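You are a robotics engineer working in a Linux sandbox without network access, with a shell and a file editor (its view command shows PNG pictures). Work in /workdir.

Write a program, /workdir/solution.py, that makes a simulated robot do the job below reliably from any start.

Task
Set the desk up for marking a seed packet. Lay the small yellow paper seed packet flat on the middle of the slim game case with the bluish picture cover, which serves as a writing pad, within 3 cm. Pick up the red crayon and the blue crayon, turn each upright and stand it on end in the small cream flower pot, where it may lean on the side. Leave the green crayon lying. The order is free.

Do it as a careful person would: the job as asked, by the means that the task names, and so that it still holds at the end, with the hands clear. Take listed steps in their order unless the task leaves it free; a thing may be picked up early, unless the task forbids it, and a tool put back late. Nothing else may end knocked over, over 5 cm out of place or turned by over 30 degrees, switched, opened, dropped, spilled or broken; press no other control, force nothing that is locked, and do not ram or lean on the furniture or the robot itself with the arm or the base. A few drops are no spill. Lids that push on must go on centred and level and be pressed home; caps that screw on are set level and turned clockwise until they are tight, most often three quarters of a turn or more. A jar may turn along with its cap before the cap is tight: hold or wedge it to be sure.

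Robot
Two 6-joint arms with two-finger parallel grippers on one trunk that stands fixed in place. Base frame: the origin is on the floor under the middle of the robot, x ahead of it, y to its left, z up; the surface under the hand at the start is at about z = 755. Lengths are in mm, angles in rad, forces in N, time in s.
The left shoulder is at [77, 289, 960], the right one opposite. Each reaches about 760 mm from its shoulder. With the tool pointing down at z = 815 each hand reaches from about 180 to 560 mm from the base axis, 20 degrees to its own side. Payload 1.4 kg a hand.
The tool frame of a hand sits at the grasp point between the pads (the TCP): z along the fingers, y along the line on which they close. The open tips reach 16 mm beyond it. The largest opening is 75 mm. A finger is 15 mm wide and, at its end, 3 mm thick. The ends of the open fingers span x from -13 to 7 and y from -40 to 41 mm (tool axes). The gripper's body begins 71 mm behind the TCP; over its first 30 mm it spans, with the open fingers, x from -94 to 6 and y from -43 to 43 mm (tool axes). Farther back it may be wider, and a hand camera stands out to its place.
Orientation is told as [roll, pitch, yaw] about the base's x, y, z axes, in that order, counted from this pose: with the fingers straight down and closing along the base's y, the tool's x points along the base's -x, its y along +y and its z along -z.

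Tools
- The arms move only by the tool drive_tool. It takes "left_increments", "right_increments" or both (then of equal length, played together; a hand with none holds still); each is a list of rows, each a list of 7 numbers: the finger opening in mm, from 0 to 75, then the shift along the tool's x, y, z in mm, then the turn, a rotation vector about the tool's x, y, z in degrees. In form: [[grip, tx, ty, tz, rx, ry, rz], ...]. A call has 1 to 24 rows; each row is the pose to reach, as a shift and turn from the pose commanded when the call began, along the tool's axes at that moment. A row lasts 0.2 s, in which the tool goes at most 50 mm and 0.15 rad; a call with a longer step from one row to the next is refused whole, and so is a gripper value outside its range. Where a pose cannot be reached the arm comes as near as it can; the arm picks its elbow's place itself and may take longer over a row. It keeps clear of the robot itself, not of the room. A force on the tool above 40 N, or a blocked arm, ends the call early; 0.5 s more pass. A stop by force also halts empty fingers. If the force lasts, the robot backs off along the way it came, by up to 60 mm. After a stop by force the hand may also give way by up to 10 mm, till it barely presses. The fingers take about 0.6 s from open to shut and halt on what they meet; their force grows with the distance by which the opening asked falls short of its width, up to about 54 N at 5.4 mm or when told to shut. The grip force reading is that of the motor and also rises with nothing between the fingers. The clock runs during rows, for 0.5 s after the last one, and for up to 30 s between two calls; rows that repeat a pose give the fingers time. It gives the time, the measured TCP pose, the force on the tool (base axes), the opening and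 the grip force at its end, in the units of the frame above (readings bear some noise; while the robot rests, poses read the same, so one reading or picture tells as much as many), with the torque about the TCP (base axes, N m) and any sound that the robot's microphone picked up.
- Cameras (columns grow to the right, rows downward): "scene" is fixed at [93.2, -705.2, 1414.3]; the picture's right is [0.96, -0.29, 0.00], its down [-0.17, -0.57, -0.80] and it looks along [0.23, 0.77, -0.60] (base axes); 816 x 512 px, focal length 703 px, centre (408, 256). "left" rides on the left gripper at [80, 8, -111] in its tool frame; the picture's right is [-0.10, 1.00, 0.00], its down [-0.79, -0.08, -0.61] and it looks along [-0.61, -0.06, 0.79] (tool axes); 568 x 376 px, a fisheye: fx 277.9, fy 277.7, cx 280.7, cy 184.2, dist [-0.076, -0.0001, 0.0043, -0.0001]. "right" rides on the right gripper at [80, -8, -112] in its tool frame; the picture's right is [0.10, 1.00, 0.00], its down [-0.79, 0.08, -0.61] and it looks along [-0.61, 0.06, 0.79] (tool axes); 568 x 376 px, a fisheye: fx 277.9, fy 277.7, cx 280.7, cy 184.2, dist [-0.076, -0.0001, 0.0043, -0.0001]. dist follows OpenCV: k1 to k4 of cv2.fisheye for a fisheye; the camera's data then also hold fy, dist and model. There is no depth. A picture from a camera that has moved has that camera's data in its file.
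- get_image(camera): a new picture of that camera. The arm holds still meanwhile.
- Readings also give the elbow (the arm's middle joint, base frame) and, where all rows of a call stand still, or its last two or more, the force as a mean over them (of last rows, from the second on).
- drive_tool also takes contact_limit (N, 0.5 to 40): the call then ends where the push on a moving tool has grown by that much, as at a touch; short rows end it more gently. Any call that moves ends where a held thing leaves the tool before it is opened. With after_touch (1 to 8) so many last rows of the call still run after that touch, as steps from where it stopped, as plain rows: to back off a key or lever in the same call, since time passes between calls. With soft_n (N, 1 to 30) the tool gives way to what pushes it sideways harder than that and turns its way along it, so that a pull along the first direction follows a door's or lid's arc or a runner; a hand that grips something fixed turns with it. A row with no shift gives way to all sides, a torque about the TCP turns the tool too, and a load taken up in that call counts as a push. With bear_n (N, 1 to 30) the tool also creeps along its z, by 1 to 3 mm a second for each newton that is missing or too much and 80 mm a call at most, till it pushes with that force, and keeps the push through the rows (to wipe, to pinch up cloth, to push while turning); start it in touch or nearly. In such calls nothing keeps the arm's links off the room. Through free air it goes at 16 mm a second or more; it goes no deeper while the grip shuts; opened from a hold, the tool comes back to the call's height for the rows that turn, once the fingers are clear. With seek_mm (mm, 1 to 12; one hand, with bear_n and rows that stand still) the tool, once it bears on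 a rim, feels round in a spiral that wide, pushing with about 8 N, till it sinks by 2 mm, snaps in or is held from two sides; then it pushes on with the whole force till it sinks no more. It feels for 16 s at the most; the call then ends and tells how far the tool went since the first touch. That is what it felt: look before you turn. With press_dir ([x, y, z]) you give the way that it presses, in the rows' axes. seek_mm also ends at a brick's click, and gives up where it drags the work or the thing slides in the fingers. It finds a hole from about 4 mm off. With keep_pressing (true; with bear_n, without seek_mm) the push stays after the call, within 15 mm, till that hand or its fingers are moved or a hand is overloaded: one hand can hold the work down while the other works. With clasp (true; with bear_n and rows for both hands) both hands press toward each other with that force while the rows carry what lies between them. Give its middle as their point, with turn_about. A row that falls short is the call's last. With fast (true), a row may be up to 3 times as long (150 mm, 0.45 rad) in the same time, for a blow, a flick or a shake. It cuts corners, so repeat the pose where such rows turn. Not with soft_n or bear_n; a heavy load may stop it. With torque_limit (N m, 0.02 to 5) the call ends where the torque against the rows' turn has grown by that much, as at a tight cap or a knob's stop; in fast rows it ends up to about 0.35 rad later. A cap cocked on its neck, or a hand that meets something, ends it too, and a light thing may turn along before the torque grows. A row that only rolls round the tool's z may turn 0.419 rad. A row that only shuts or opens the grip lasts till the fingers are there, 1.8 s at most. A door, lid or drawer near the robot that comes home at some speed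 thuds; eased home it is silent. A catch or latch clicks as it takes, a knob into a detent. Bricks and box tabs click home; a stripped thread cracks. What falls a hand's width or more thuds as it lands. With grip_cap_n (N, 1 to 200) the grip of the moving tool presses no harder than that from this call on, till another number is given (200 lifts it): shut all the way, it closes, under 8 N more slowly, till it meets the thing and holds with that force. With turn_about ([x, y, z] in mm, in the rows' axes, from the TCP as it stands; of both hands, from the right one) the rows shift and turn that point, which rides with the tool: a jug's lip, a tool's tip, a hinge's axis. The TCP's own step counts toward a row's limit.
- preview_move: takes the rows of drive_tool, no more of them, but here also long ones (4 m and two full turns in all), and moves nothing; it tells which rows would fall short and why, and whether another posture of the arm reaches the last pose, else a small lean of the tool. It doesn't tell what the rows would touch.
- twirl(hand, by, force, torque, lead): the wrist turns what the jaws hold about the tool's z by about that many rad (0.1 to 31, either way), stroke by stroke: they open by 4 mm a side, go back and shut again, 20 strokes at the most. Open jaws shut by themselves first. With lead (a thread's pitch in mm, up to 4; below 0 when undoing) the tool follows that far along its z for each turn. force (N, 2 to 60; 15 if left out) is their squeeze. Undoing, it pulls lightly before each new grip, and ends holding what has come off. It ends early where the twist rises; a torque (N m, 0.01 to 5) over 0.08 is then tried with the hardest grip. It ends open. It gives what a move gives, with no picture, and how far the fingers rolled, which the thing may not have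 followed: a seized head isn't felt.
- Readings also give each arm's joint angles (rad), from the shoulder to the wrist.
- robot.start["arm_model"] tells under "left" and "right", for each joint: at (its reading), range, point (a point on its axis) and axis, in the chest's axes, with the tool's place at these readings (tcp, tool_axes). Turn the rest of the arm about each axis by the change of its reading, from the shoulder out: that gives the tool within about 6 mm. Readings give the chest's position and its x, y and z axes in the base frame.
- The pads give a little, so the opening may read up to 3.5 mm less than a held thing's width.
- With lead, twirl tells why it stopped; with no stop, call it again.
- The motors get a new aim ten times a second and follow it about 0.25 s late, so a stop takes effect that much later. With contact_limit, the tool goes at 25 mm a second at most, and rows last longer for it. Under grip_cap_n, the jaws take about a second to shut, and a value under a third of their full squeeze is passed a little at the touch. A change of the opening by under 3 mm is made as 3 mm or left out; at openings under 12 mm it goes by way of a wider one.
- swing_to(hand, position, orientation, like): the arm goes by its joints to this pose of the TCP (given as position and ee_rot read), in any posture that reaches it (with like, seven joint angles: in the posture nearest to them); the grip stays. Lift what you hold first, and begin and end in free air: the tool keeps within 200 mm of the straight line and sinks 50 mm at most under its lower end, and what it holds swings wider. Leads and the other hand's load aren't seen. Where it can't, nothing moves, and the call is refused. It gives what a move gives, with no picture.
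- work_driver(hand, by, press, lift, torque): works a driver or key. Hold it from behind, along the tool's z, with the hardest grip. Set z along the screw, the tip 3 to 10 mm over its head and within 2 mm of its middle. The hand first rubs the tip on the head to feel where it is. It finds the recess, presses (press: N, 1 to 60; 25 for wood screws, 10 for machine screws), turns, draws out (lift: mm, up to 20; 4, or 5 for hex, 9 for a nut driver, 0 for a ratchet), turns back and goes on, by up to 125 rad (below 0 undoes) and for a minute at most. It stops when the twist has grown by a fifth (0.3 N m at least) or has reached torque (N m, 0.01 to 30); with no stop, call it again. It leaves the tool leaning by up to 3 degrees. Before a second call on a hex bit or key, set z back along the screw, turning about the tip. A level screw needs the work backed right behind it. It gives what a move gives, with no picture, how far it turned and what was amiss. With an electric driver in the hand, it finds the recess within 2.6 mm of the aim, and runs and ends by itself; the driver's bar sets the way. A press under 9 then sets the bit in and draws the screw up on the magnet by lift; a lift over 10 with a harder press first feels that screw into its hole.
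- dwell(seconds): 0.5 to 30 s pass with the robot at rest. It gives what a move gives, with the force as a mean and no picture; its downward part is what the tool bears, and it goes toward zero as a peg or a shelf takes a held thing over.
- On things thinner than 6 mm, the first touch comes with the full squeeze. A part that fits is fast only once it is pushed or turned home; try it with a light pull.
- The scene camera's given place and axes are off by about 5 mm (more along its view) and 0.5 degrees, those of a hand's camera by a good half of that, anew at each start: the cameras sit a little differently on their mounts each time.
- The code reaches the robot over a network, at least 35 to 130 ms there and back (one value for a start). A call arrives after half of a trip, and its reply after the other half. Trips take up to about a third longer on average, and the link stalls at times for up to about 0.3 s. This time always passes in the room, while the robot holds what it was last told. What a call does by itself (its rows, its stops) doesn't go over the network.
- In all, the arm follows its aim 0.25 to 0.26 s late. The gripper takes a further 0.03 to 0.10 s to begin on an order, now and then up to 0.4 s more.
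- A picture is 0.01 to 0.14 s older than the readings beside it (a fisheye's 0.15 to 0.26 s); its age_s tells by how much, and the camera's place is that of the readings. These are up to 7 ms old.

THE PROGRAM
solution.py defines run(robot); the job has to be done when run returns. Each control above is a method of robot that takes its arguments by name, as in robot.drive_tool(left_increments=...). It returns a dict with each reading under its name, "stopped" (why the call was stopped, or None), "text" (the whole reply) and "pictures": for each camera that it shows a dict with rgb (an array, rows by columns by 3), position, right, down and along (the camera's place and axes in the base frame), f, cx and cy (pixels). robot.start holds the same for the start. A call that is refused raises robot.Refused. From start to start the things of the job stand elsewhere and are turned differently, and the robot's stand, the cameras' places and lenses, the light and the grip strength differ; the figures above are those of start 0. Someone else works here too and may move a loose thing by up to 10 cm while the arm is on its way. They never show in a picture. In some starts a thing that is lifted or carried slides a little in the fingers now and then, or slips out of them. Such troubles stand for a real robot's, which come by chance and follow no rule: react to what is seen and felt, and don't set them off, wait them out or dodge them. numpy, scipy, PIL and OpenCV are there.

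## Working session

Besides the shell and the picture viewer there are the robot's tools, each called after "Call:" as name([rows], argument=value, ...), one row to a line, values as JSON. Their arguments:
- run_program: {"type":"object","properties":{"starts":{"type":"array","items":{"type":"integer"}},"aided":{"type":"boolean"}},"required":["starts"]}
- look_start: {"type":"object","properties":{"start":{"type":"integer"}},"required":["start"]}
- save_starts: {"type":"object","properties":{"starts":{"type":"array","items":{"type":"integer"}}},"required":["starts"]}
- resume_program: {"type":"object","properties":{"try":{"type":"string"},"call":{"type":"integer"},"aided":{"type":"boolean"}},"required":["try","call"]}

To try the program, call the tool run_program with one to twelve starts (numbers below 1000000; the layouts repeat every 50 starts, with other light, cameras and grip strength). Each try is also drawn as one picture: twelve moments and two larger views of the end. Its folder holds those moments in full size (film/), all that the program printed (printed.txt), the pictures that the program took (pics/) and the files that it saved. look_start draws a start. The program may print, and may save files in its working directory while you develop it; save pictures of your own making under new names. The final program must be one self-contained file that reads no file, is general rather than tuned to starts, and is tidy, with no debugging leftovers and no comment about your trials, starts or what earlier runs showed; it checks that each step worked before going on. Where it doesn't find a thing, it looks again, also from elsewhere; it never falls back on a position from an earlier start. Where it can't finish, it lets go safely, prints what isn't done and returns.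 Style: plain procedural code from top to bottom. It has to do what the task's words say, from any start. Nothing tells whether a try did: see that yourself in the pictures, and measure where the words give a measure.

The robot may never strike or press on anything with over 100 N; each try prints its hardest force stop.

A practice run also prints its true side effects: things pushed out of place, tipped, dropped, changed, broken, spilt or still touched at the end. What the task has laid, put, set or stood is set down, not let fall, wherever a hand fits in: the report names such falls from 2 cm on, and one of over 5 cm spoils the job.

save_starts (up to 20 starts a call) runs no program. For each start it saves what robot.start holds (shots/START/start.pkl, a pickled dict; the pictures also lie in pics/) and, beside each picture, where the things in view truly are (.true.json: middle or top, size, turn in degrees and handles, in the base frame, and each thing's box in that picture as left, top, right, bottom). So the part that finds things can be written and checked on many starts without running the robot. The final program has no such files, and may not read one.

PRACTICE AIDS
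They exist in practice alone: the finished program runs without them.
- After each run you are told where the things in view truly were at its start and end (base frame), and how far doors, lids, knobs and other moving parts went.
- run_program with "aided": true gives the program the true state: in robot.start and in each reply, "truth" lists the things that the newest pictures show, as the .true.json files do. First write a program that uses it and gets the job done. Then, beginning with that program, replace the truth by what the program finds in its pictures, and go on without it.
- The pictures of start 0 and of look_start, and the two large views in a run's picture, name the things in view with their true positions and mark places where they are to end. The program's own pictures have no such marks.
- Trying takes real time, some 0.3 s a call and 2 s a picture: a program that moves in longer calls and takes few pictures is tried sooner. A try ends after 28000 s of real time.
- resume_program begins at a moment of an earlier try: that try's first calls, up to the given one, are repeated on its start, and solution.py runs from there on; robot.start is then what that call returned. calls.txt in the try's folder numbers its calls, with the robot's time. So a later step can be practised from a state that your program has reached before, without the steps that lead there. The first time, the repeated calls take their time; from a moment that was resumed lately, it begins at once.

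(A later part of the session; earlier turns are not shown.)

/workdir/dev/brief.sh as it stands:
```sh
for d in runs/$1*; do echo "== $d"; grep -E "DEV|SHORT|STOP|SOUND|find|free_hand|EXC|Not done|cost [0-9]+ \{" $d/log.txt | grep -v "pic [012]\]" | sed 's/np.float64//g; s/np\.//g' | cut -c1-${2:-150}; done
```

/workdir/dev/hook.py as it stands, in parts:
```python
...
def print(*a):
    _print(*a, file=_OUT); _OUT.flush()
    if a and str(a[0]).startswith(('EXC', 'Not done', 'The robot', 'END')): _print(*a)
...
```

Call:
run_program(starts=[8,34,12,19,7,9], aided=true)

```text
start 8: the program ran to its end; ended at 195 s after 134 calls; force stops 0; side effects: seed packet was let fall 5 cm into its place; picture: runs/010_start8/film.png
truly, at the start (base frame, mm): seed packet middle [231.0, -284.0, 757.0], turned 93.0 degrees; game case middle [404.0, -384.0, 762.0], turned -46.0 degrees; crayon middle [263.0, -11.0, 759.0], turned -123.0 degrees; old pot top [381.0, -162.0, 759.0], turned 92.0 degrees; crayon middle [334.0, 55.0, 759.0], turned -143.0 degrees; crayon middle [391.0, 5.0, 759.0], turned 135.0 degrees; flower pot middle [381.0, -162.0, 787.0], turned 92.0 degrees; photo printer power button middle [279.0, -513.0, 822.0], slid to -0.0 (shut 0.0, open 2.0); small sponge middle [467.0, 198.0, 771.0]; printer ribbon lid middle [264.0, -618.0, 831.0], turned to -0.0 degrees (shut 0.0, open 100.0); photo printer middle [209.0, -562.0, 787.0], turned -135.0 degrees; used ribbon cartridge middle [263.0, -617.0, 810.0], turned -135.0 degrees; photo printer print button middle [159.0, -633.0, 822.0], slid to -0.0 (shut 0.0, open 2.0); photo printer plug middle [345.0, -699.0, 865.0], turned -135.0 degrees
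truly, at the end (base frame, mm): seed packet middle [404.0, -381.0, 771.0], turned 76.0 degrees; game case middle [405.0, -383.0, 762.0], turned -46.0 degrees; crayon middle [402.0, -168.0, 795.0], turned -14.0 degrees; old pot top [381.0, -162.0, 759.0], turned 92.0 degrees; crayon middle [381.0, -185.0, 795.0], turned -90.0 degrees; photo printer power button middle [279.0, -513.0, 822.0], slid to -0.0 (shut 0.0, open 2.0); printer ribbon lid middle [264.0, -618.0, 831.0], turned to -0.0 degrees (shut 0.0, open 100.0); used ribbon cartridge middle [263.0, -617.0, 810.0], turned -135.0 degrees; photo printer middle [209.0, -562.0, 787.0], turned -135.0 degrees; photo printer plug middle [345.0, -699.0, 865.0], turned -135.0 degrees; photo printer cord middle [326.0, -677.0, 783.0]; flower pot middle [381.0, -162.0, 787.0], turned 92.0 degrees; small sponge middle [467.0, 198.0, 771.0]
truly, parts that move: photo printer power button slides from 0 (shut) to 2 (open) mm: -0 at the start, -0 to -0 on the way, -0 at the end; printer ribbon lid turns from 0 (shut) to 100 (open) degrees: -0 at the start, -0 to -0 on the way, -0 at the end; photo printer print button slides from 0 (shut) to 2 (open) mm: -0 at the start, -0 to -0 on the way, -0 at the end
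END {'red': 2, 'blue': 1, 'packet': 2} failed 1 cpu 13

start 34: the program ran to its end; ended at 169 s after 121 calls; force stops 0; side effects: none; picture: runs/010_start34/film.png
truly, at the start (base frame, mm): seed packet middle [219.0, -22.0, 757.0], turned -76.0 degrees; game case middle [644.0, -22.0, 762.0], turned 14.0 degrees; crayon middle [234.0, 124.0, 759.0], turned 177.0 degrees; old pot top [428.0, 99.0, 759.0], turned -103.0 degrees; crayon middle [350.0, -2.0, 759.0], turned -170.0 degrees; flower pot middle [428.0, 99.0, 787.0], turned -103.0 degrees; crayon middle [322.0, 230.0, 759.0], turned -180.0 degrees; blank photo card middle [300.0, -220.0, 755.0], turned -90.0 degrees; blank photo card middle [300.0, -310.0, 755.0], turned -90.0 degrees; small sponge middle [240.0, 420.0, 771.0]; photo printer power button middle [610.0, -215.0, 822.0], slid to -0.0 (shut 0.0, open 2.0)
truly, at the end (base frame, mm): seed packet middle [656.0, -15.0, 771.0], turned -133.0 degrees; game case middle [646.0, -20.0, 762.0], turned 14.0 degrees; crayon middle [446.0, 112.0, 795.0], turned 31.0 degrees; old pot top [428.0, 99.0, 759.0], turned -103.0 degrees; crayon middle [423.0, 80.0, 794.0], turned -105.0 degrees; small sponge middle [240.0, 420.0, 771.0]; blank photo card middle [300.0, -310.0, 755.0], turned -90.0 degrees; expired card middle [300.0, -560.0, 755.0], turned -90.0 degrees; crayon middle [322.0, 230.0, 759.0], turned -180.0 degrees; blank photo card middle [300.0, -220.0, 755.0], turned -90.0 degrees; expired card middle [300.0, -650.0, 755.0], turned -82.0 degrees; expired card middle [300.0, -740.0, 755.0], turned -74.0 degrees; photo printer print button middle [610.0, -385.0, 822.0], slid to -0.0 (shut 0.0, open 2.0);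 flower pot middle [428.0, 99.0, 787.0], turned -103.0 degrees
truly, parts that move: photo printer power button slides from 0 (shut) to 2 (open) mm: -0 at the start, -0 to -0 on the way, -0 at the end; photo printer print button slides from 0 (shut) to 2 (open) mm: -0 at the start, -0 to -0 on the way, -0 at the end; photos drawer slides from 0 (shut) to 351 (open) mm: 0 at the start, 0 to 0 on the way, 0 at the end; printer ribbon lid turns from 0 (shut) to 100 (open) degrees: -0 at the start, -0 to -0 on the way, -0 at the end
END {'red': 2, 'blue': 1, 'packet': 2} failed 1 cpu 13

start 12: the program ran to its end; ended at 199 s after 146 calls; force stops 0; side effects: none; picture: runs/010_start12/film.png
truly, at the start (base frame, mm): seed packet middle [314.0, -150.0, 757.0], turned 138.0 degrees; game case middle [725.0, -176.0, 762.0], turned -94.0 degrees; crayon middle [408.0, -211.0, 759.0], turned -101.0 degrees; crayon middle [311.0, 131.0, 759.0], turned -3.0 degrees; crayon middle [423.0, 130.0, 759.0], turned 180.0 degrees; blank photo card middle [400.0, -320.0, 755.0], turned -90.0 degrees; flower pot middle [442.0, -71.0, 787.0], turned 10.0 degrees; blank photo card middle [400.0, -410.0, 755.0], turned -90.0 degrees; small sponge middle [340.0, 320.0, 771.0]; photo printer power button middle [710.0, -315.0, 822.0], slid to -0.0 (shut 0.0, open 2.0)
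truly, at the end (base frame, mm): seed packet middle [729.0, -179.0, 771.0], turned -151.0 degrees; game case middle [726.0, -176.0, 762.0], turned -94.0 degrees; crayon middle [457.0, -86.0, 795.0], turned -35.0 degrees; old pot top [442.0, -71.0, 759.0], turned 10.0 degrees; crayon middle [463.0, -65.0, 795.0], turned 15.0 degrees; small sponge middle [340.0, 320.0, 771.0]; blank photo card middle [400.0, -410.0, 755.0], turned -90.0 degrees; blank photo card middle [400.0, -320.0, 755.0], turned -90.0 degrees; expired card middle [400.0, -660.0, 755.0], turned -90.0 degrees; expired card middle [400.0, -750.0, 755.0], turned -82.0 degrees; crayon middle [423.0, 130.0, 759.0], turned 180.0 degrees
truly, parts that move: photo printer power button slides from 0 (shut) to 2 (open) mm: -0 at the start, -0 to -0 on the way, -0 at the end; photo printer print button slides from 0 (shut) to 2 (open) mm: -0 at the start, -0 to -0 on the way, -0 at the end; printer ribbon lid turns from 0 (shut) to 100 (open) degrees: -0 at the start, -0 to -0 on the way, -0 at the end
END {'red': 1, 'blue': 1, 'packet': 4} failed 1 cpu 14

start 19: the program ran to its end; ended at 177 s after 115 calls; force stops 0; side effects: none; picture: runs/010_start19/film.png
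truly, at the start (base frame, mm): seed packet middle [224.0, -45.0, 757.0], turned -164.0 degrees; game case middle [564.0, 32.0, 762.0], turned -44.0 degrees; crayon middle [359.0, -19.0, 759.0], turned 92.0 degrees; old pot top [294.0, 160.0, 759.0], turned -180.0 degrees; crayon middle [250.0, 70.0, 759.0], turned -161.0 degrees; flower pot middle [294.0, 160.0, 787.0], turned -180.0 degrees; crayon middle [273.0, 230.0, 759.0], turned 180.0 degrees; blank photo card middle [250.0, -220.0, 755.0], turned -90.0 degrees; blank photo card middle [250.0, -310.0, 755.0], turned -90.0 degrees; photo printer power button middle [560.0, -215.0, 822.0], slid to -0.0 (shut 0.0, open 2.0); small sponge middle [190.0, 420.0, 771.0]; photo printer middle [545.0, -300.0, 787.0], turned -90.0 degrees; printer ribbon lid middle [624.0, -300.0, 831.0], turned to -0.0 degrees (shut 0.0, open 100.0); used ribbon cartridge middle [622.0, -300.0, 810.0], turned -90.0 degrees; photo printer print button middle [560.0, -385.0, 822.0], slid to -0.0 (shut 0.0, open 2.0)
truly, at the end (base frame, mm): seed packet middle [563.0, 29.0, 771.0], turned -90.0 degrees; game case middle [558.0, 31.0, 762.0], turned -44.0 degrees; crayon middle [280.0, 179.0, 794.0], turned 128.0 degrees; old pot top [293.0, 163.0, 759.0], turned -180.0 degrees; crayon middle [307.0, 182.0, 795.0], turned 60.0 degrees; small sponge middle [190.0, 420.0, 771.0]; blank photo card middle [250.0, -310.0, 755.0], turned -90.0 degrees; expired card middle [250.0, -560.0, 755.0], turned -90.0 degrees; crayon middle [273.0, 230.0, 759.0], turned 180.0 degrees; blank photo card middle [250.0, -220.0, 755.0], turned -90.0 degrees; expired card middle [250.0, -650.0, 755.0], turned -82.0 degrees; flower pot middle [293.0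, 163.0, 787.0], turned -180.0 degrees; photo printer print button middle [560.0, -385.0, 822.0], slid to -0.0 (shut 0.0, open 2.0); expired card middle [250.0, -740.0, 755.0], turned -74.0 degrees; desk lamp middle [511.0, 680.0, 983.0], turned -90.0 degrees; shredder middle [580.0, -660.0, 875.0], turned -90.0 degrees
truly, parts that move: photo printer power button slides from 0 (shut) to 2 (open) mm: -0 at the start, -0 to -0 on the way, -0 at the end; printer ribbon lid turns from 0 (shut) to 100 (open) degrees: -0 at the start, -0 to -0 on the way, -0 at the end; photo printer print button slides from 0 (shut) to 2 (open) mm: -0 at the start, -0 to -0 on the way, -0 at the end; desk lamp switch slides from 0 (shut) to 2 (open) mm: -0 at the start, -0 to -0 on the way, -0 at the end
END {'red': 1, 'blue': 2, 'packet': 1} failed 0 cpu 13

start 7: the program ran to its end; ended at 169 s after 111 calls; force stops 0; side effects: none; picture: runs/010_start7/film.png
truly, at the start (base frame, mm): seed packet middle [373.0, 95.0, 757.0], turned 102.0 degrees; game case middle [628.0, 48.0, 762.0], turned -178.0 degrees; crayon middle [294.0, 60.0, 759.0], turned 98.0 degrees; old pot top [377.0, 204.0, 759.0], turned -167.0 degrees; crayon middle [225.0, 237.0, 759.0], turned -149.0 degrees; crayon middle [322.0, 280.0, 759.0], turned -180.0 degrees; flower pot middle [377.0, 204.0, 787.0], turned -167.0 degrees; blank photo card middle [300.0, -170.0, 755.0], turned -90.0 degrees; small sponge middle [240.0, 470.0, 771.0]; blank photo card middle [300.0, -260.0, 755.0], turned -90.0 degrees; photo printer power button middle [610.0, -165.0, 822.0], slid to -0.0 (shut 0.0, open 2.0)
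truly, at the end (base frame, mm): seed packet middle [636.0, 50.0, 771.0], turned 31.0 degrees; game case middle [630.0, 51.0, 762.0], turned -179.0 degrees; crayon middle [373.0, 224.0, 794.0], turned 76.0 degrees; crayon middle [395.0, 209.0, 794.0], turned 15.0 degrees; small sponge middle [240.0, 470.0, 771.0]; expired card middle [300.0, -510.0, 755.0], turned -90.0 degrees; crayon middle [322.0, 280.0, 759.0], turned -180.0 degrees; expired card middle [300.0, -600.0, 755.0], turned -82.0 degrees; blank photo card middle [300.0, -260.0, 755.0], turned -90.0 degrees; flower pot middle [376.0, 204.0, 787.0], turned -166.0 degrees; expired card middle [300.0, -690.0, 755.0], turned -74.0 degrees; blank photo card middle [300.0, -170.0, 755.0], turned -90.0 degrees; shredder switch middle [580.0, -678.0, 1002.0], slid to 0.0 (shut 0.0, open 14.0); photo printer print button middle [610.0, -335.0, 822.0], slid to -0.0 (shut 0.0, open 2.0); photos drawer middle [380.0, -570.0, 613.0], slid to 0.0 (shut 0.0, open 351.0); shredder middle [630.0, -610.0, 875.0], turned -90.0 degrees
truly, parts that move: photo printer power button slides from 0 (shut) to 2 (open) mm: -0 at the start, -0 to -0 on the way, -0 at the end; photo printer print button slides from 0 (shut) to 2 (open) mm: -0 at the start, -0 to -0 on the way, -0 at the end; photos drawer slides from 0 (shut) to 351 (open) mm: 0 at the start, 0 to 0 on the way, 0 at the end; printer ribbon lid turns from 0 (shut) to 100 (open) degrees: -0 at the start, -0 to -0 on the way, -0 at the end; shredder switch slides from 0 (shut) to 14 (open) mm: 0 at the start, 0 to 0 on the way, 0 at the end
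END {'red': 1, 'blue': 2, 'packet': 1} failed 0 cpu 11

start 9: the program ran to its end; ended at 201 s after 145 calls; force stops 0; side effects: chest seeds item was dropped, not set down; seed packet was let fall 11 cm into its place; picture: runs/010_start9/film.png
truly, at the start (base frame, mm): seed packet middle [233.0, 31.0, 757.0], turned -23.0 degrees; game case middle [523.0, 5.0, 762.0], turned 176.0 degrees; crayon middle [372.0, 95.0, 759.0], turned 106.0 degrees; old pot top [504.0, 254.0, 759.0], turned 95.0 degrees; crayon middle [376.0, 210.0, 759.0], turned -169.0 degrees; crayon middle [322.0, 280.0, 759.0], turned -180.0 degrees; flower pot middle [504.0, 254.0, 787.0], turned 95.0 degrees; small sponge middle [240.0, 470.0, 771.0]; blank photo card middle [300.0, -170.0, 755.0], turned -90.0 degrees; blank photo card middle [300.0, -260.0, 755.0], turned -90.0 degrees; photo printer power button middle [610.0, -165.0, 822.0], slid to -0.0 (shut 0.0, open 2.0)
truly, at the end (base frame, mm): seed packet middle [524.0, -2.0, 771.0], turned -44.0 degrees; game case middle [521.0, -3.0, 762.0], turned 176.0 degrees; crayon middle [508.0, 232.0, 795.0], turned -78.0 degrees; old pot top [504.0, 254.0, 759.0], turned 95.0 degrees; crayon middle [524.0, 250.0, 795.0], turned -15.0 degrees; small sponge middle [240.0, 470.0, 771.0]; expired card middle [300.0, -510.0, 755.0], turned -90.0 degrees; expired card middle [300.0, -600.0, 755.0], turned -82.0 degrees; crayon middle [322.0, 280.0, 759.0], turned -180.0 degrees; blank photo card middle [300.0, -260.0, 755.0], turned -90.0 degrees; expired card middle [300.0, -690.0, 755.0], turned -74.0 degrees; blank photo card middle [300.0, -170.0, 755.0], turned -90.0 degrees; flower pot middle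 [504.0, 254.0, 787.0], turned 95.0 degrees; photo printer print button middle [610.0, -335.0, 822.0], slid to -0.0 (shut 0.0, open 2.0); photos drawer middle [380.0, -570.0, 613.0], slid to 0.0 (shut 0.0, open 351.0); shredder middle [630.0, -610.0, 875.0], turned -90.0 degrees
truly, parts that move: photo printer power button slides from 0 (shut) to 2 (open) mm: -0 at the start, -0 to -0 on the way, -0 at the end; photo printer print button slides from 0 (shut) to 2 (open) mm: -0 at the start, -0 to -0 on the way, -0 at the end; photos drawer slides from 0 (shut) to 351 (open) mm: 0 at the start, 0 to 0 on the way, 0 at the end; printer ribbon lid turns from 0 (shut) to 100 (open) degrees: -0 at the start, -0 to -0 on the way, -0 at the end; desk lamp switch slides from 0 (shut) to 2 (open) mm: -0 at the start, -0 to -0 on the way, -0 at the end; shredder switch slides from 0 (shut) to 14 (open) mm: 0 at the start, 0 to 0 on the way, 0 at the end
END {'red': 2, 'blue': 2, 'packet': 2} failed 0 cpu 15
```

```bash
cd /workdir && cat > dev/part.sh <<'E'
# usage: part.sh run name  -> log lines of the goes at one thing
awk -v n="$2" '/^DEV plan/{on=($3==n)} on' runs/$1/log.txt | sed 's/np\.float64//g; s/np\.//g; s/  */ /g; s/<carry_to_goal//; s/<pick_up//' | cut -c1-${3:-150}
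E
sh dev/part.sh 010_start8 packet; echo; sh dev/part.sh 010_start9 packet
```

```text
DEV plan packet ('right', True) [1.5 inf]
#53 t81 l travel<park<make_room<come_over n23 [241.4 439.9 996.4] h-40 t7 l-0.2 o22.3 g0.0 F[3.0, 1.2, 2.6] 
#54 t86 r travel<come_over n24 [ 315.3 -287.2 835.3] h-87 t-10 l-0.4 o62.1 g0.0 F[4.1, -0.3, -1.1] 
#55 t88 r travel<come_over n4 [ 215.7 -288.6 812.8] h-87 t-10 l0.0 o62.1 g0.2 F[3.3, -0.4, -0.6] 
 [pic 17] r pac1.09 cas0.40X cost 1 [ 0.8 -1.2 -1.3 -0.1 -0.3 -0.1]
#57 t89 r approach<close_on n2 [ 220.1 -289.1 803.1] h-87 t-10 l0.7 o62.1 g0.0 F[-0.8, -1.9, 1.9] 
 [pic 18] r pac1.08 cas0.40X cost 1 [ 0.5 -1. -0.4 -0. -0.2 0.1]
#59 t90 r approach<close_on n2 [ 216.7 -288.4 790. ] h-88 t-10 l-0.1 o62.1 g0.1 F[0.4, -0.7, 2.0] 
#60 t91 r approach<close_on n1 [ 217.6 -289. 784.4] h-88 t-10 l-0.2 o62.1 g0.1 F[0.3, 0.8, 1.7] 
#61 t92 r approach<close_on n1 [ 217.9 -288.8 781.1] h-88 t-10 l-0.1 o62.1 g0.1 F[-0.7, -0.8, 1.4] 
#62 t94 r touch_down<close_on n8 [ 218.4 -289.3 775.2] h-88 t-10 l0.0 o62.1 g0.0 F[0.2, 0.2, 2.9] 
DEV touch above 3.6 aside 0.6
#63 t96 r set_grip<close_on n2 [ 215.7 -287.7 773.8] h-88 t-10 l-0.2 o44.4 g7.6 F[-1.4, 0.1, -0.4] 
#64 t98 r rise n5 [ 212.9 -287.3 814.7] h-88 t-10 l-0.8 o44.4 g7.8 F[0.8, 0.4, -2.9] 
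 [pic 19] r cas0.37 cost 20 [ 4.4 0.7 1.8 -0.3 0.8 -0. ]
 TRUTH seed packet (226.0, -283.0, 798.0) 93.0 0
 in hand cover 0.66 share 1.00 strain 0.3 [-0.1 0.2 -1. ] [ 0.1 -0. 0. ]
#66 t101 r travel<look_at n11 [ 392.7 -399.2 906.4] h-120 t-5 l-0.1 o44.4 g7.5 F[3.0, -1.8, -0.1] 
 [pic 20] r cas0.70 cost 3 [-8.2 0.3 -2.6 1.6 -0.6 0.1]
 TRUTH seed packet (394.0, -396.0, 891.0) 61.0 6
 in hand cover 0.66 share 1.00 strain 0.3 [ 1. 0. -0.5] [ 0.3 -1.1 0.1]
#68 t104 r travel n4 [ 392.6 -390.2 839.1] h-105 t-10 l0.8 o32.4 g0.0 F[3.0, -0.7, -0.7] STOP stopped in row 4 (right hand): the held thing left the t
 [pic 21] s pot0.89 red0.91 gre0.98 cas1.01 cost -0 
 TRUTH seed packet (406.0, -386.0, 771.0) 75.0 0
 [pic 22] r cas0.61 cost 0 [ 1.4 -0.7 0.5 -0.3 -0.2 0.1]
 in hand cover 0.52 share 0.73 strain 3.8 [-13.2 3.2 -2.4] [-2.5 32.7 -1.8]
#71 t106 r set_grip<let_go<free_hand n2 [ 394.4 -390.2 839.6] h-106 t-10 l1.0 o62.3 g0.0 F[-0.7, 0.0, -0.2] 
#72 t107 r rise<free_hand n5 [ 392.3 -389.1 878.2] h-106 t-10 l0.1 o62.3 g0.0 F[0.3, 1.0, -1.5] 
DEV plan packet ('right', True) [ 0. inf]
#103 t155 l travel<park<make_room<come_over n23 [235.5 440.7 999.7] h-40 t7 l-0.1 o22.3 g0.0 F[0.7, -0.3, 1.3] 
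#104 t160 r travel<come_over n24 [ 389. -390.5 830.8] h-105 t0 l-0.0 o62.3 g0.1 F[-1.9, 0.2, 0.8] 
#105 t161 r travel<come_over n1 [ 389. -390.5 830.8] h-105 t0 l-0.0 o62.3 g0.2 F[-1.5, -0.7, 0.9] 
 [pic 31] r pac1.08 cas0.60 cost 4 [-0.9 -0.5 2.2 -0. -0.4 0.1]
#107 t162 r approach<close_on n2 [ 393.9 -392.8 814.1] h-105 t0 l0.2 o62.3 g0.1 F[-2.9, 0.5, 1.9] 
 [pic 32] r pac1.08 cas0.58 cost 1 [-0.3 0.2 0.6 -0. 0. -0. ]
#109 t163 r approach<close_on n1 [ 393. -391.8 803.8] h-105 t-0 l0.0 o62.3 g0.0 F[-0.2, 0.5, 1.0] 
#110 t164 r approach<close_on n1 [ 392.3 -391.9 797.5] h-105 t-0 l-0.1 o62.3 g0.0 F[-0.1, 0.1, 1.6] 
#111 t165 r approach<close_on n1 [ 393.1 -391.1 793.3] h-105 t-0 l-0.1 o62.3 g0.0 F[0.6, -0.9, 1.5] 
#112 t167 r touch_down<close_on n8 [ 393.2 -391.9 782.9] h-105 t-0 l0.0 o62.3 g0.3 F[-2.7, 1.3, 5.2] 
DEV touch above -2.1 aside 0.7
#113 t170 r set_grip<close_on n2 [ 392.5 -391.3 783. ] h-105 t-0 l-0.0 o44.6 g7.0 F[0.4, -1.2, 6.7] 
#114 t171 r rise n5 [ 389. -389.1 817.5] h-105 t-0 l-1.0 o44.6 g6.3 F[1.2, -0.7, -2.7] 
#115 t172 r rise n2 [ 392.3 -390.4 830.4] h-105 t-0 l-0.1 o44.6 g6.4 F[-1.7, 0.3, -2.4] 
 [pic 33] r cas0.57 cost 6 [-3.5 0.5 -0.9 0.7 -0.1 0.1]
 TRUTH seed packet (406.0, -386.0, 818.0) 75.0 0
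 TRUTH game case (409.0, -385.0, 762.0) -46.0 0
 in hand cover 0.71 share 1.00 strain 0.2 [0.3 0. 0.6] [-0.3 -0.2 -0. ]
#117 t174 r travel<look_at n4 [ 392.2 -405.1 906.4] h-120 t-5 l0.1 o44.6 g7.0 F[-0.3, 0.4, -2.3] 
 [pic 34] r cas0.69 cost 1 [ 0.2 1.2 -0.3 0.1 0.3 -0.2]
 TRUTH seed packet (409.0, -398.0, 894.0) 61.0 5
 in hand cover 0.71 share 1.00 strain 0.1 [ 0.2 -0.2 -0.2] [-0.2 -0.1 -0. ]
#119 t176 r travel n4 [ 394.7 -389.6 840.2] h-106 t-1 l1.8 o44.6 g6.0 F[-1.5, 0.0, 1.3] 
 [pic 35] s pot0.87 gre0.98 cas0.97 cost 13 
 TRUTH seed packet (412.0, -386.0, 829.0) 74.0 3
 [pic 36] r cas0.57 cost 1 [ 0.1 -1. 0.4 -0.1 -0.1 0.2]
 in hand cover 0.70 share 1.00 strain 0.1 [-0.1 0.1 0.1] [-0.1 0.1 -0. ]
#122 t177 r approach<lay_down n3 [ 392.3 -387.3 811.3] h-105 t0 l0.3 o44.6 g6.6 F[0.0, -0.8, 2.0] 
 [pic 37] r cas0.60 cost 0 [ 0.1 0.1 0.4 -0.1 0.1 -0. ]
 TRUTH seed packet (408.0, -383.0, 800.0) 76.0 1
#124 t179 r approach<lay_down n2 [ 392.4 -386.6 796.4] h-105 t-0 l0.4 o44.6 g6.5 F[0.1, -0.1, 2.0] 
#125 t182 r touch_down<lay_down n12 [ 392.1 -386.5 782.8] h-105 t-0 l0.4 o44.6 g6.7 F[-0.7, 0.3, 4.8] 
DEV lay above -1.7
#126 t183 r set_grip<let_go<lay_down n2 [ 394.8 -387. 783.1] h-104 t-0 l1.2 o61.6 g0.1 F[0.3, 0.8, 4.5] 
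#127 t185 r rise<lay_down n6 [ 387.2 -383.1 826.9] h-104 t-0 l-0.7 o61.6 g0.0 F[0.7, -0.1, -2.0] 
#128 t186 r rise<lay_down n3 [ 394.4 -386.3 839.5] h-104 t-0 l1.0 o61.6 g0.1 F[-2.4, 1.3, -3.2] 
 [pic 38] r pac1.08 cas0.66 cost 3 [ 3. -1.1 0.5 -0.6 -0.1 -0.1]
 TRUTH seed packet (404.0, -381.0, 771.0) 76.0 0
 TRUTH game case (405.0, -383.0, 762.0) -46.0 0
#130 t188 r travel<look_at<check_case n4 [ 393.9 -402.6 908.2] h-119 t-5 l0.3 o61.6 g0.0 F[-1.0, 1.5, -2.3] 
 [pic 39] r pac1.06 cas0.85 cost 1 [-0.4 0.9 -0.5 0.2 0.1 -0.2]
#132 t190 r travel<look_at<check_pot n8 [ 388.8 -219.7 931.3] h-81 t-19 l0.9 o61.6 g0.1 F[-4.3, 1.5, -1.7] 
 [pic 40] r pot0.92 pac0.34 cost 2 [ 2. 0.2 0.9 -0.5 -0.3 -0.5]
#134 t195 r travel<park n21 [ 242.1 -437.4 996.2] h41 t6 l0.2 o61.6 g0.0 F[2.4, 1.1, 0.9] 
END {'red': 2, 'blue': 1, 'packet': 2} failed 1 cpu 13

DEV plan packet ('left', True) [0.6 inf]
#45 t66 l travel<come_over n15 [246. 33.5 821.5] h-23 t-18 l0.6 o62.3 g0.0 F[-1.9, 2.2, 0.7] 
 [pic 14] l pot0.43 blu0.93 gre1.11 pac0.86 cost 3 [ 1.4 0.8 -2.3 -0.4 -0.5 -0.1]
#47 t68 l approach<close_on n2 [239.1 30.9 802.1] h-24 t-20 l0.1 o62.3 g0.0 F[-1.6, 2.8, 3.0] 
 [pic 15] l pot0.38 blu0.92 gre1.14 pac0.82 cost 4 [-0.1 0.5 -0.1 -0.2 0.1 -0.1]
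#49 t68 l approach<close_on n1 [238.1 30.7 789.5] h-24 t-20 l0.0 o62.3 g0.1 F[0.1, 0.4, 1.0] 
#50 t69 l approach<close_on n1 [239.2 30.5 785.8] h-23 t-20 l-0.2 o62.3 g0.1 F[-0.7, 0.2, 0.9] 
#51 t70 l approach<close_on n1 [237.8 31.9 780.2] h-23 t-20 l-0.0 o62.3 g0.3 F[-4.3, 2.4, 2.4] 
#52 t72 l touch_down<close_on n8 [237.9 31.3 772.9] h-23 t-20 l-0.1 o62.1 g0.1 F[-2.2, 0.8, 4.4] 
DEV touch above 1.2 aside -0.4
#53 t75 l set_grip<close_on n2 [238. 30. 772.6] h-23 t-20 l-0.5 o44.6 g7.7 F[0.7, 0.1, 2.7] 
#54 t77 l rise n5 [234. 34.2 802.2] h-23 t-21 l0.2 o44.6 g7.3 F[0.2, -0.5, -1.1] 
#55 t78 l rise n3 [238.2 30.4 817.2] h-23 t-20 l-0.5 o44.6 g7.0 F[-0.3, -0.4, -2.2] 
 [pic 16] l pot0.38 blu0.95 gre1.12 cost 2 [-0.6 -0.1 -0.1 0.1 0.2 0.1]
 TRUTH seed packet (231.0, 29.0, 801.0) -23.0 0
 in hand cover 0.76 share 1.00 strain 0.5 [ 0.7 -0.9 -0.2] [ 0.3 1.7 -0.2]
#57 t83 l travel<look_at n13 [513.1 62. 901.9] h-80 t26 l0.5 o19.6 g0.1 F[5.8, -2.8, 1.0] STOP stopped in row 13 (left hand): the held thing left the 
 [pic 17] l cas0.96 cost 2 [-3.2 -4.3 2.7 0.7 -0.8 -0. ]
 TRUTH seed packet (506.0, 34.0, 771.0) -77.0 0
 in hand cover 0.11 share 0.36 strain 1.3 [-0. -0. -0.] [ 0. -0. -0.]
#59 t85 l set_grip<let_go<free_hand n2 [509.8 57.8 903.6] h-80 t26 l-0.2 o62.3 g0.1 F[-2.4, 0.2, -0.9] 
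#60 t87 l rise<free_hand n5 [508.8 58.3 953. ] h-80 t27 l0.3 o62.3 g0.1 F[-4.1, 1.8, -2.6] 
DEV plan packet ('left', True) [0.4 inf]
#116 t165 l travel<come_over n11 [512.3 38.7 833.1] h-78 t24 l0.4 o62.3 g0.0 F[-6.1, 3.0, 0.0] 
 [pic 34] l pac0.98 cas0.79 cost 3 [ 1.2 1.4 -1. -0.3 0.2 0.1]
#118 t166 l approach<close_on n2 [515.6 32.3 817.3] h-77 t25 l0.3 o62.3 g0.1 F[-1.9, 0.7, 1.5] 
 [pic 35] l pac0.91 cas0.78 cost 2 [-0.1 -0.7 0.3 0. -0.1 0.1]
#120 t168 l approach<close_on n2 [512.8 33.4 804.9] h-78 t25 l0.2 o62.3 g0.0 F[4.4, -2.4, 0.9] 
#121 t168 l approach<close_on n1 [512.1 35. 798.8] h-77 t25 l-0.1 o62.3 g0.1 F[3.9, -1.7, 0.4] 
#122 t169 l approach<close_on n1 [510.9 35.6 794.7] h-77 t25 l-0.5 o62.3 g0.0 F[-4.4, 2.0, 1.5] 
#123 t172 l touch_down<close_on n8 [514.8 33.5 787. ] h-77 t25 l0.2 o62.3 g0.0 F[-0.6, 0.4, 3.6] 
DEV touch above 0.5 aside 1.4
#124 t174 l set_grip<close_on n2 [515.5 32.1 787.3] h-78 t26 l0.2 o44.4 g7.6 F[1.6, -1.4, 4.7] 
#125 t176 l rise n5 [507. 36.6 804.6] h-78 t24 l-2.0 o44.4 g7.7 F[1.2, 0.2, -2.0] 
#126 t177 l rise n4 [517.8 31.9 836.2] h-78 t26 l0.8 o44.4 g8.0 F[11.5, -5.3, -0.3] 
 [pic 36] l cas0.68 cost 2 [-2.4 -0.1 -1.5 0.5 0.2 -0.1]
 TRUTH seed packet (510.0, 33.0, 820.0) -77.0 1
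 TRUTH game case (524.0, 5.0, 762.0) 176.0 0
 in hand cover 0.95 share 1.00 strain 0.4 [-0.6 -0.4 -0.9] [ 0.1 -0.5 0.1]
#128 t179 l travel<look_at n4 [494. 53.3 894.6] h-61 t25 l-0.1 o44.4 g7.4 F[7.1, -2.3, 0.4] 
 [pic 37] l cas0.59 cost 0 [-0.4 -0.8 0.5 0.1 -0.1 0.2]
 TRUTH seed packet (485.0, 53.0, 879.0) -61.0 1
 in hand cover 0.92 share 1.00 strain 0.1 [ 0. -0.1 -0.1] [-0. 0.2 -0.2]
#130 t181 l travel n4 [535.2 6.3 844.4] h-45 t25 l0.2 o44.4 g7.4 F[-12.5, 7.2, -0.3] 
 [pic 38] s pot0.40 gre0.43 cas0.72 cost 2 
 TRUTH seed packet (529.0, 8.0, 829.0) -44.0 1
 [pic 39] l cas0.50 cost 1 [ 2.7 1. 1.3 -0.4 -0.4 -0.2]
 in hand cover 0.90 share 1.00 strain 0.2 [ 0.2 0.1 -0.1] [-0.2 -0.3 0.2]
#133 t183 l approach<lay_down n3 [536.7 2.6 818.5] h-45 t25 l0.6 o44.4 g7.5 F[-5.6, 4.5, 0.7] 
 [pic 40] l cas0.55 cost 0 [-0.3 0.7 -0.6 0. 0.2 -0.1]
 TRUTH seed packet (528.0, 6.0, 802.0) -44.0 1
#135 t184 l approach<lay_down n2 [533.3 4.2 799. ] h-45 t24 l0.3 o44.4 g7.7 F[1.4, 0.9, 1.6] 
#136 t187 l touch_down<lay_down n12 [535. 1.9 787.2] h-45 t25 l0.4 o44.4 g7.2 F[3.3, -0.9, 4.9] 
DEV lay above -0.4
#137 t188 l set_grip<let_go<lay_down n2 [537.3 1.6 786.8] h-45 t25 l0.5 o62.3 g0.2 F[3.6, -1.0, 3.4] 
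#138 t190 l rise<lay_down n5 [527.7 7.6 814.7] h-45 t22 l-0.2 o62.3 g0.0 F[0.3, 0.1, -3.5] 
#139 t191 l rise<lay_down n4 [538.7 -0.4 847.5] h-45 t25 l0.6 o62.3 g0.0 F[4.4, -2.2, 0.3] 
 [pic 41] l pac1.05 cas0.64 cost 12 [ 2.3 5.3 -0.9 -1. 0.4 0. ]
 TRUTH seed packet (524.0, -2.0, 771.0) -44.0 0
 TRUTH game case (521.0, -3.0, 762.0) 176.0 0
#141 t193 l travel<look_at<check_case n4 [497.3 51.9 897.9] h-60 t25 l0.3 o62.3 g0.3 F[4.3, -2.7, 0.3] 
 [pic 42] l pac0.99 cas0.79 cost 2 [-1.6 -2. 0.4 0.5 -0.2 0.1]
#143 t197 l travel<look_at<check_pot n13 [481.2 213.6 921. ] h-120 t-19 l0.7 o62.3 g0.1 F[4.3, -2.0, -0.4] 
 [pic 43] l pot0.93 gre0.80 cas0.33 cost 6 [ 0.1 -3.1 -3.5 -0.2 -0.6 -0.2]
#145 t201 l travel<park n15 [ 236.1 445. 1007.1] h-41 t5 l0.9 o62.3 g0.1 F[2.8, 0.9, 1.4] 
END {'red': 2, 'blue': 2, 'packet': 2} failed 0 cpu 15
```

```bash
cd /workdir && sh dev/brief.sh 010 170 | sed 's/  */ /g'; python3 - <<'E'
import pickle
for d,i in(('010_start8',68),('010_start9',57)):
    L=pickle.load(open(f'/workdir/runs/{d}/log.pkl','rb'));print(L[i][2]['text'][:700]);print([[round(x,1) for x in r] for r in list(L[i][1].values())[0]][-5:])
E
```

```text
== runs/010_start12
DEV plan red ('right', True) [1.6 inf]
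DEV touch above 0.1 aside 0.2
DEV pot above 2.8
DEV plan blue ('left', True) [0.2 inf]
DEV touch above 0.8 aside -0.2
DEV pot above 1.2
DEV plan packet ('right', False) [4.3 4.2]
DEV touch above 1.5 aside -0.6
DEV lay above 0.1
DEV plan packet ('right', True) [2.2 4.2]
DEV touch above 0.1 aside -0.3
 [pic 27] r pot0.70 gre0.77X cost 3 {'green'} [ 0.1 -1.3 -1. 0.1 0.4 0.2]
#92 t133 r travel<look_at<carry_to_goal n16 [ 312.3 -145.1 815.7] h90 t40 l1.5 o6.2 g0.0 F[-1.6, -0.8, 0.0] STOP stopped in row 1 (right hand): the held thing left the t
#94 t134 r set_grip<let_go<free_hand n2 [ 312.7 -145.7 815.7] h90 t40 l1.4 o61.6 g0.1 F[0.7, -0.3, 1.4] 
#95 t136 r rise<free_hand n5 [ 310.2 -147.1 857.3] h89 t39 l2.0 o61.6 g0.0 F[-2.0, 0.2, -0.2] 
DEV plan packet ('right', True) [2.2 4.2]
DEV touch above -0.8 aside -0.2
#110 t156 r travel<carry_to_goal n4 [ 708.8 -186.3 828.3] h15 t47 l-0.1 o16.6 g0.1 F[-10.1, -0.8, 0.2] STOP stopped in row 4 (right hand): the held thing left the tool; 
#113 t157 r set_grip<let_go<free_hand n2 [ 709. -184.4 830.6] h15 t47 l-0.4 o62.3 g0.1 F[-3.8, -1.1, 0.6] 
#114 t159 r rise<free_hand n5 [ 706.9 -186. 859.9] h15 t46 l-0.2 o62.3 g0.1 F[2.6, -0.2, -2.4] 
#115 t160 r rise<free_hand n3 [ 709.8 -183.2 880.2] h15 t48 l-0.5 o62.3 g0.1 F[1.7, 0.5, -1.1] 
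 [pic 36] s pot0.77 pac0.90 cas0.64 cost 1 {'packet'} 
DEV plan packet ('right', True) [4.1 8.3]
DEV touch above -3.3 aside -0.3
DEV lay above -17.1
== runs/010_start19
DEV plan red ('right', True) [0.7 inf]
DEV touch above 3.3 aside -0.3
DEV pot above 6.2
DEV plan blue ('left', False) [inf 3.4]
DEV touch above -2.2 aside -1.1
DEV lay above -2.6
DEV plan packet ('left', True) [2.1 2.7]
DEV touch above -0.3 aside 1.6
DEV lay above 0.3
DEV plan blue ('right', True) [ 0. inf]
DEV touch above 2.8 aside -0.1
DEV pot above 1.1
== runs/010_start34
DEV plan red ('left', False) [inf 2.2]
DEV touch above -1.0 aside -1.2
DEV lay above -0.2
DEV plan blue ('left', True) [0.2 inf]
DEV touch above 0.7 aside -1.3
DEV pot above -1.5
DEV plan packet ('left', False) [ inf 11.2]
#56 t76 l approach<close_on<pick_up n1 [214. -35.1 796.4] h-76 t-15 l0.2 o62.2 g0.1 F[0.8, -1.1, 1.8] SHORT (row 1: the arm would meet the robot's body; short by 6.0 m
#57 t77 l approach<close_on<pick_up n1 [213.5 -35.7 797.1] h-76 t-15 l0.2 o62.2 g0.1 F[0.6, 0.1, 1.9] SHORT (row 1: the arm would meet the robot's body; short by 12.0 m
#58 t78 l approach<close_on<pick_up n2 [213.5 -35.7 797.1] h-76 t-15 l0.2 o62.2 g0.0 F[0.0, -0.2, 1.5] SHORT (row 1: the arm would meet the robot's body; short by 8.0 m
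#59 t78 l touch_down<close_on<pick_up n8 [213.2 -35.1 795.2] h-76 t-15 l0.2 o62.2 g0.0 F[0.9, 0.8, 0.8] SHORT (row 2: the arm would meet the robot's body; short by 0.0 
DEV touch above 23.4 aside 0.4
DEV plan red ('left', True) [ 0. inf]
DEV touch above 0.6 aside -3.3
DEV pot above 0.8
DEV plan packet ('right', True) [10.8 11.8]
#92 t130 r travel<come_over<pick_up n16 [222.9 -52.9 820.1] h103 t44 l-1.2 o62.1 g0.0 F[0.6, -1.6, 3.7] SHORT (row 15: the arm would meet the robot's body; short by 7.0
DEV touch above 2.4 aside 1.7
DEV lay above -2.6
== runs/010_start7
DEV plan red ('right', True) [1.2 inf]
DEV touch above -1.9 aside -1.4
DEV pot above -0.2
DEV plan blue ('left', False) [inf 2.2]
DEV touch above 9.8 aside -0.6
DEV lay above 10.8
DEV plan packet ('right', True) [2.1 3.1]
DEV touch above -1.3 aside 0.6
DEV lay above -5.1
DEV plan blue ('left', True) [ 0. inf]
DEV touch above 8.7 aside 0.3
DEV pot above -0.2
== runs/010_start8
DEV plan red ('left', False) [4.7 2.2]
DEV touch above -0.4 aside -0.4
DEV lay above 2.4
DEV plan blue ('left', True) [0.2 inf]
DEV touch above 1.3 aside 1.0
DEV pot above 0.4
DEV plan packet ('right', True) [1.5 inf]
DEV touch above 3.6 aside 0.6
#68 t104 r travel<carry_to_goal n4 [ 392.6 -390.2 839.1] h-105 t-10 l0.8 o32.4 g0.0 F[3.0, -0.7, -0.7] STOP stopped in row 4 (right hand): the held thing left the tool; 
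#71 t106 r set_grip<let_go<free_hand n2 [ 394.4 -390.2 839.6] h-106 t-10 l1.0 o62.3 g0.0 F[-0.7, 0.0, -0.2] 
#72 t107 r rise<free_hand n5 [ 392.3 -389.1 878.2] h-106 t-10 l0.1 o62.3 g0.0 F[0.3, 1.0, -1.5] 
DEV plan red ('left', True) [ 0. inf]
DEV touch above 0.4 aside 0.3
 [pic 26] l pot0.63 gre0.77 pac0.93 cas1.01 cost 2 {'packet'} [-4. -0.3 -5.3 0.4 0.8 0.1]
DEV pot above -0.9
DEV plan packet ('right', True) [ 0. inf]
DEV touch above -2.1 aside 0.7
DEV lay above -1.7
== runs/010_start9
DEV plan red ('left', False) [8.4 2. ]
DEV touch above -0.1 aside 2.9
DEV lay above 1.2
DEV plan blue ('left', False) [inf 2.]
DEV touch above 0.9 aside 0.3
DEV lay above -0.4
DEV plan packet ('left', True) [0.6 inf]
DEV touch above 1.2 aside -0.4
#57 t83 l travel<look_at<carry_to_goal n13 [513.1 62. 901.9] h-80 t26 l0.5 o19.6 g0.1 F[5.8, -2.8, 1.0] STOP stopped in row 13 (left hand): the held thing left the tool
#59 t85 l set_grip<let_go<free_hand n2 [509.8 57.8 903.6] h-80 t26 l-0.2 o62.3 g0.1 F[-2.4, 0.2, -0.9] 
#60 t87 l rise<free_hand n5 [508.8 58.3 953. ] h-80 t27 l0.3 o62.3 g0.1 F[-4.1, 1.8, -2.6] 
DEV plan red ('left', True) [ 0. inf]
DEV touch above 1.7 aside 0.5
 [pic 21] l pot0.84 blu0.83 gre0.76 pac1.05 cas0.56 cost 7 {'packet'} [ 1.3 -1.6 0.4 0.1 -0.5 0.2]
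DEV pot above -1.0
DEV plan blue ('left', True) [ 0. inf]
DEV touch above 0.7 aside -0.2
DEV pot above -3.1
DEV plan packet ('left', True) [0.4 inf]
DEV touch above 0.5 aside 1.4
DEV lay above -0.4
time: 103.9
left_position: [251.4, 445.7, 1001.0]
left_ee_rot: [0.056, -0.131, -0.752]
left_contact_force: [-0.3, -0.1, 0.4]
left_torque: [0.0, -0.04, 0.01]
left_opening: 22.3
left_gripper_force: 0.1
left_joint angles: [-0.552, -0.157, 0.0, 1.871, 1.339, 1.459, -1.295]
left_elbow: [42.0, 289.0, 1221.0]
right_position: [405.9, -397.3, 846.0]
right_ee_rot: [0.1, 0.143, -1.86]
right_contact_force: [3.0, -0.7, -0.7]
right_torque: [0.02, 0.02, -0.04]
right_opening: 32.4
right_gripper_force: 0.0
right_joint angles: [-0.468, 0.405, 0.0, 1.927, 0.735, 1.412, 1.405]
right_elbow: [170.9, -356.0, 1203.0]
right joints allow a turn about the tool's z of: [0.524, -3.665]
chest position: [-0.0, 0.2, 960.0]
[[0.0, 3.9, 0.3, 25.5, 0.5, 2.0, -5.0], [0.0, 7.1, -1.6, 49.9, 0.9, 4.0, -9.8], [0.0, 9.7, -5.4, 73.8, 1.1, 6.0, -14.5], [0.0, 9.7, -5.4, 73.8, 1.1, 6.0, -14.5]]
time: 83.3
left_position: [502.9, 58.6, 903.3]
left_ee_rot: [-0.042, -0.471, -1.367]
left_contact_force: [5.8, -2.8, 1.0]
left_torque: [0.03, 0.04, 0.07]
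left_opening: 19.6
left_gripper_force: 0.1
left_joint angles: [0.433, 0.838, 0.0, 0.948, 1.098, 1.171, -0.89]
left_elbow: [255.8, 209.1, 1136.9]
right_position: [228.3, -432.1, 1000.7]
right_ee_rot: [0.077, -0.105, 0.644]
right_contact_force: [0.5, 0.4, -0.1]
right_torque: [-0.01, 0.0, 0.01]
right_opening: 75.0
right_gripper_force: 0.0
right_joint angles: [-0.571, -0.131, 0.0, 1.854, 1.456, 1.445, -1.222]
right_elbow: [48.1, -292.2, 1221.9]
left joints allow a turn about the tool's z of: [1.047, -2.967]
chest position: [0.2, -0.2, 960.2]
ch
[[0.0, -156.0, 82.7, -116.7, 8.7, -30.4, 45.7], [0.0, -172.1, 97.9, -133.7, 7.1, -34.7, 50.8], [0.0, -185.1, 111.7, -148.9, 5.3, -38.4, 55.1], [0.0, -197.2, 126.2, -164.8, 3.1, -42.0, 59.4], [0.0, -197.2, 126.2, -164.8, 3.1, -42.0, 59.4]]
```

```bash
cd /workdir && sh dev/part.sh 010_start12 packet 135 | grep -vE "approach|touch_down|rise" | sed -n '8,75p'; ls runs/010_start12 runs/010_start12/film | head -40; sed -n 85,95p runs/010_start12/calls.txt | cut -c1-200
```

```text
 [pic 22] r pot0.76 cost 2 [-1.1 -1.2 -0.9 0.4 0. 0.2]
 TRUTH seed packet (308.0, -153.0, 791.0) 138.0 1
 in hand cover 0.72 share 1.00 strain 0.8 [-0.6 1.4 -1. ] [ 0.1 1. -0.1]
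#72 t108 r travel<lay_aside n23 [ 317.6 -137.8 821.5] h90 t1 l-0.8 o44.6 g5.6 F[-3.6, -1.3, 0.3] 
 [pic 23] r pot0.41 cost 1 [ 1.6 1.6 -0.8 0.1 -0.5 0.1]
 TRUTH seed packet (326.0, -141.0, 806.0) -90.0 2
DEV lay above 0.1
#77 t115 r set_grip<let_go<lay_down<lay_aside n2 [ 310.3 -138.1 773. ] h90 t1 l1.3 o61.4 g0.0 F[0.0, 1.1, 2.4] 
 [pic 24] r pot0.49 pac1.08 cost 4 [-0.6 0.1 -0.6 -0.2 -0.1 0.1]
 TRUTH seed packet (323.0, -143.0, 757.0) -89.0 0
DEV plan packet ('right', True) [2.2 4.2]
#81 t121 r travel<come_over n8 [ 317.3 -144.7 818.3] h90 t40 l-0.1 o61.6 g0.1 F[2.7, 0.8, -1.4] 
 [pic 25] r pot0.58X pac1.05 cost 3 [-0.9 0.6 -0.9 -0.2 -0.4 0.1]
 [pic 26] r pot0.49 pac1.05 cost 7 [ 0.9 0.6 1.3 0.1 0. -0.1]
DEV touch above 0.1 aside -0.3
#89 t129 r set_grip<close_on n2 [ 315.4 -142.5 771.5] h90 t41 l0.1 o44.4 g6.2 F[0.1, -0.4, 4.0] 
 [pic 27] r pot0.70 gre0.77X cost 3 {'green'} [ 0.1 -1.3 -1. 0.1 0.4 0.2]
 TRUTH seed packet (316.0, -144.0, 757.0) -90.0 0
 in hand cover 0.90 share 0.82 strain 2.4 [ 2.8 0.7 -8. ] [ 0.1 -1.4 -0.5]
#92 t133 r travel<look_at n16 [ 312.3 -145.1 815.7] h90 t40 l1.5 o6.2 g0.0 F[-1.6, -0.8, 0.0] STOP stopped in row 1 (right hand): the h
 [pic 28] r pot0.63 gre0.96 cost -0 [ 0.1 -0.1 0. 0.1 0.1 -0.1]
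 in hand cover 0.32 share 0.45 strain 3.1 [0. 0. 0.] [ 0. -0. 0.]
#94 t134 r set_grip<let_go<free_hand n2 [ 312.7 -145.7 815.7] h90 t40 l1.4 o61.6 g0.1 F[0.7, -0.3, 1.4] 
 [pic 29] s pot0.79 pac0.83 cas0.76 cost -1 {'case', 'packet'} 
DEV plan packet ('right', True) [2.2 4.2]
#97 t138 r travel<come_over n3 [ 313.3 -145.4 823.9] h88 t41 l-1.3 o61.6 g0.0 F[-1.1, -0.6, 1.6] 
 [pic 30] r pot0.62 pac1.05 cost 8 [-0.6 -0.4 -0.6 -0.1 -0.2 0. ]
 [pic 31] r pot0.38 pac1.07 cost 5 [ 0.7 0.6 0.7 0.1 -0.1 -0. ]
DEV touch above -0.8 aside -0.2
#105 t147 r set_grip<close_on n2 [ 308.9 -146.2 771.2] h89 t40 l-0.2 o44.4 g6.0 F[0.2, -2.7, 5.0] 
 [pic 32] r pot0.69 gre0.34 cost 0 [-1.2 -0.8 -1.1 -0.1 0.2 0.3]
 TRUTH seed packet (310.0, -145.0, 793.0) -90.0 1
 in hand cover 0.80 share 0.79 strain 0.4 [3. 0.5 0.3] [ 0.1 -0.2 -0.1]
#108 t152 r travel<look_at n16 [ 630.5 -203.6 893.6] h20 t42 l-0.4 o44.4 g6.0 F[1.0, 0.0, 1.4] 
 [pic 33] r cas0.83 cost 1 [-1.2 -0.4 -0. -0. 0.3 -0.2]
 TRUTH seed packet (641.0, -199.0, 880.0) -158.0 2
 in hand cover 0.70 share 0.59 strain 0.2 [ 0. -0. 0.] [ 0. -0. -0.]
#110 t156 r travel n4 [ 708.8 -186.3 828.3] h15 t47 l-0.1 o16.6 g0.1 F[-10.1, -0.8, 0.2] STOP stopped in row 4 (right hand): the held t
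 [pic 34] s pot0.64 cas0.53 cost 5 
 TRUTH seed packet (720.0, -184.0, 771.0) -165.0 0
 [pic 35] r cas0.68 cost 1 [ 0.3 -1.7 -0.5 0.2 0. -0.1]
 in hand cover 0.25 share 0.43 strain 3.8 [ 0. -0. 0.] [ 0. -0. -0.]
#113 t157 r set_grip<let_go<free_hand n2 [ 709. -184.4 830.6] h15 t47 l-0.4 o62.3 g0.1 F[-3.8, -1.1, 0.6] 
 [pic 36] s pot0.77 pac0.90 cas0.64 cost 1 {'packet'} 
DEV plan packet ('right', True) [4.1 8.3]
#117 t162 r travel<come_over n3 [ 693.4 -189.7 830. ] h15 t45 l-0.1 o62.3 g0.0 F[11.4, 2.4, -1.0] 
 [pic 37] r pac1.04 cas0.81 cost 5 [-0.8 -0.6 -3.1 -0.2 0.3 0.1]
 [pic 38] r pac1.03 cas0.73 cost 2 [-0. 0.1 1.3 -0. -0. 0. ]
DEV touch above -3.3 aside -0.3
#125 t171 r set_grip<close_on n2 [ 704.8 -189. 782.2] h14 t47 l-0.2 o44.4 g5.9 F[1.3, -0.3, 2.7] 
 [pic 39] r cas0.67 cost 0 [ 1.1 -0.4 1.4 0.1 -0.3 -0. ]
 TRUTH seed packet (722.0, -185.0, 823.0) -165.0 3
 in hand cover 0.92 share 0.96 strain 3.2 [ -1.8 0.5 -10.4] [ 0.3 18.2 -0.3]
#129 t176 r travel<look_at n4 [ 632.9 -200.8 878.3] h19 t41 l-0.6 o44.4 g6.3 F[6.3, 0.2, -0.1] 
 [pic 40] r cas0.93 cost 0 [ 0.3 0.9 0.5 -0.1 -0.1 0. ]
 TRUTH seed packet (647.0, -195.0, 864.0) -161.0 5
 in hand cover 0.93 share 0.97 strain 0.5 [-0.2 0.3 0.6] [ 0.8 -0.6 -0. ]
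#131 t177 r travel n4 [ 705. -185.4 854. ] h30 t55 l-0.9 o44.4 g6.1 F[-9.2, -0.6, 0.4] 
 [pic 41] s pot0.82 cas0.50 cost -0 
 TRUTH seed packet (721.0, -177.0, 843.0) -150.0 9
 [pic 42] r cas0.53 cost 0 [ 0. 0.4 0.2 0. -0. 0.1]
 TRUTH seed packet (721.0, -177.0, 844.0) -150.0 9
 in hand cover 0.92 share 0.97 strain 0.1 [ 1.4 0.2 -0.1] [-0. 0.4 0.3]
 [pic 43] r cas0.57 cost 9 [-1.2 2.8 -1. -0.5 0.1 -0.5]
 TRUTH seed packet (728.0, -177.0, 820.0) -149.0 10
DEV lay above -17.1
#138 t184 r set_grip<let_go<lay_down n2 [ 712.2 -184.9 781.8] h30 t56 l-1.6 o62.6 g0.0 F[-2.0, 0.1, 3.1] 
 [pic 44] r pac1.02 cas0.52 cost 10 [-0.3 -1.3 -1.6 0.1 0.2 -0. ]
runs/010_start12:
calls.txt
film
film.png
ims.pkl
log.pkl
log.txt
pics
printed.txt
solution.py

runs/010_start12/film:
00_0s.png
01_12s.png
02_28s.png
03_48s.png
04_66s.png
05_84s.png
06_101s.png
07_122s.png
08_136s.png
09_156s.png
10_177s.png
11_199s.png
85 122.8 s drive_tool
86 123.6 s drive_tool
87 124.3 s drive_tool
88 126.5 s drive_tool
89 129.1 s drive_tool
90 130.8 s drive_tool
91 130.8 s get_image
92 132.9 s drive_tool
93 133.0 s get_image
94 134.5 s drive_tool
95 136.0 s drive_tool
```

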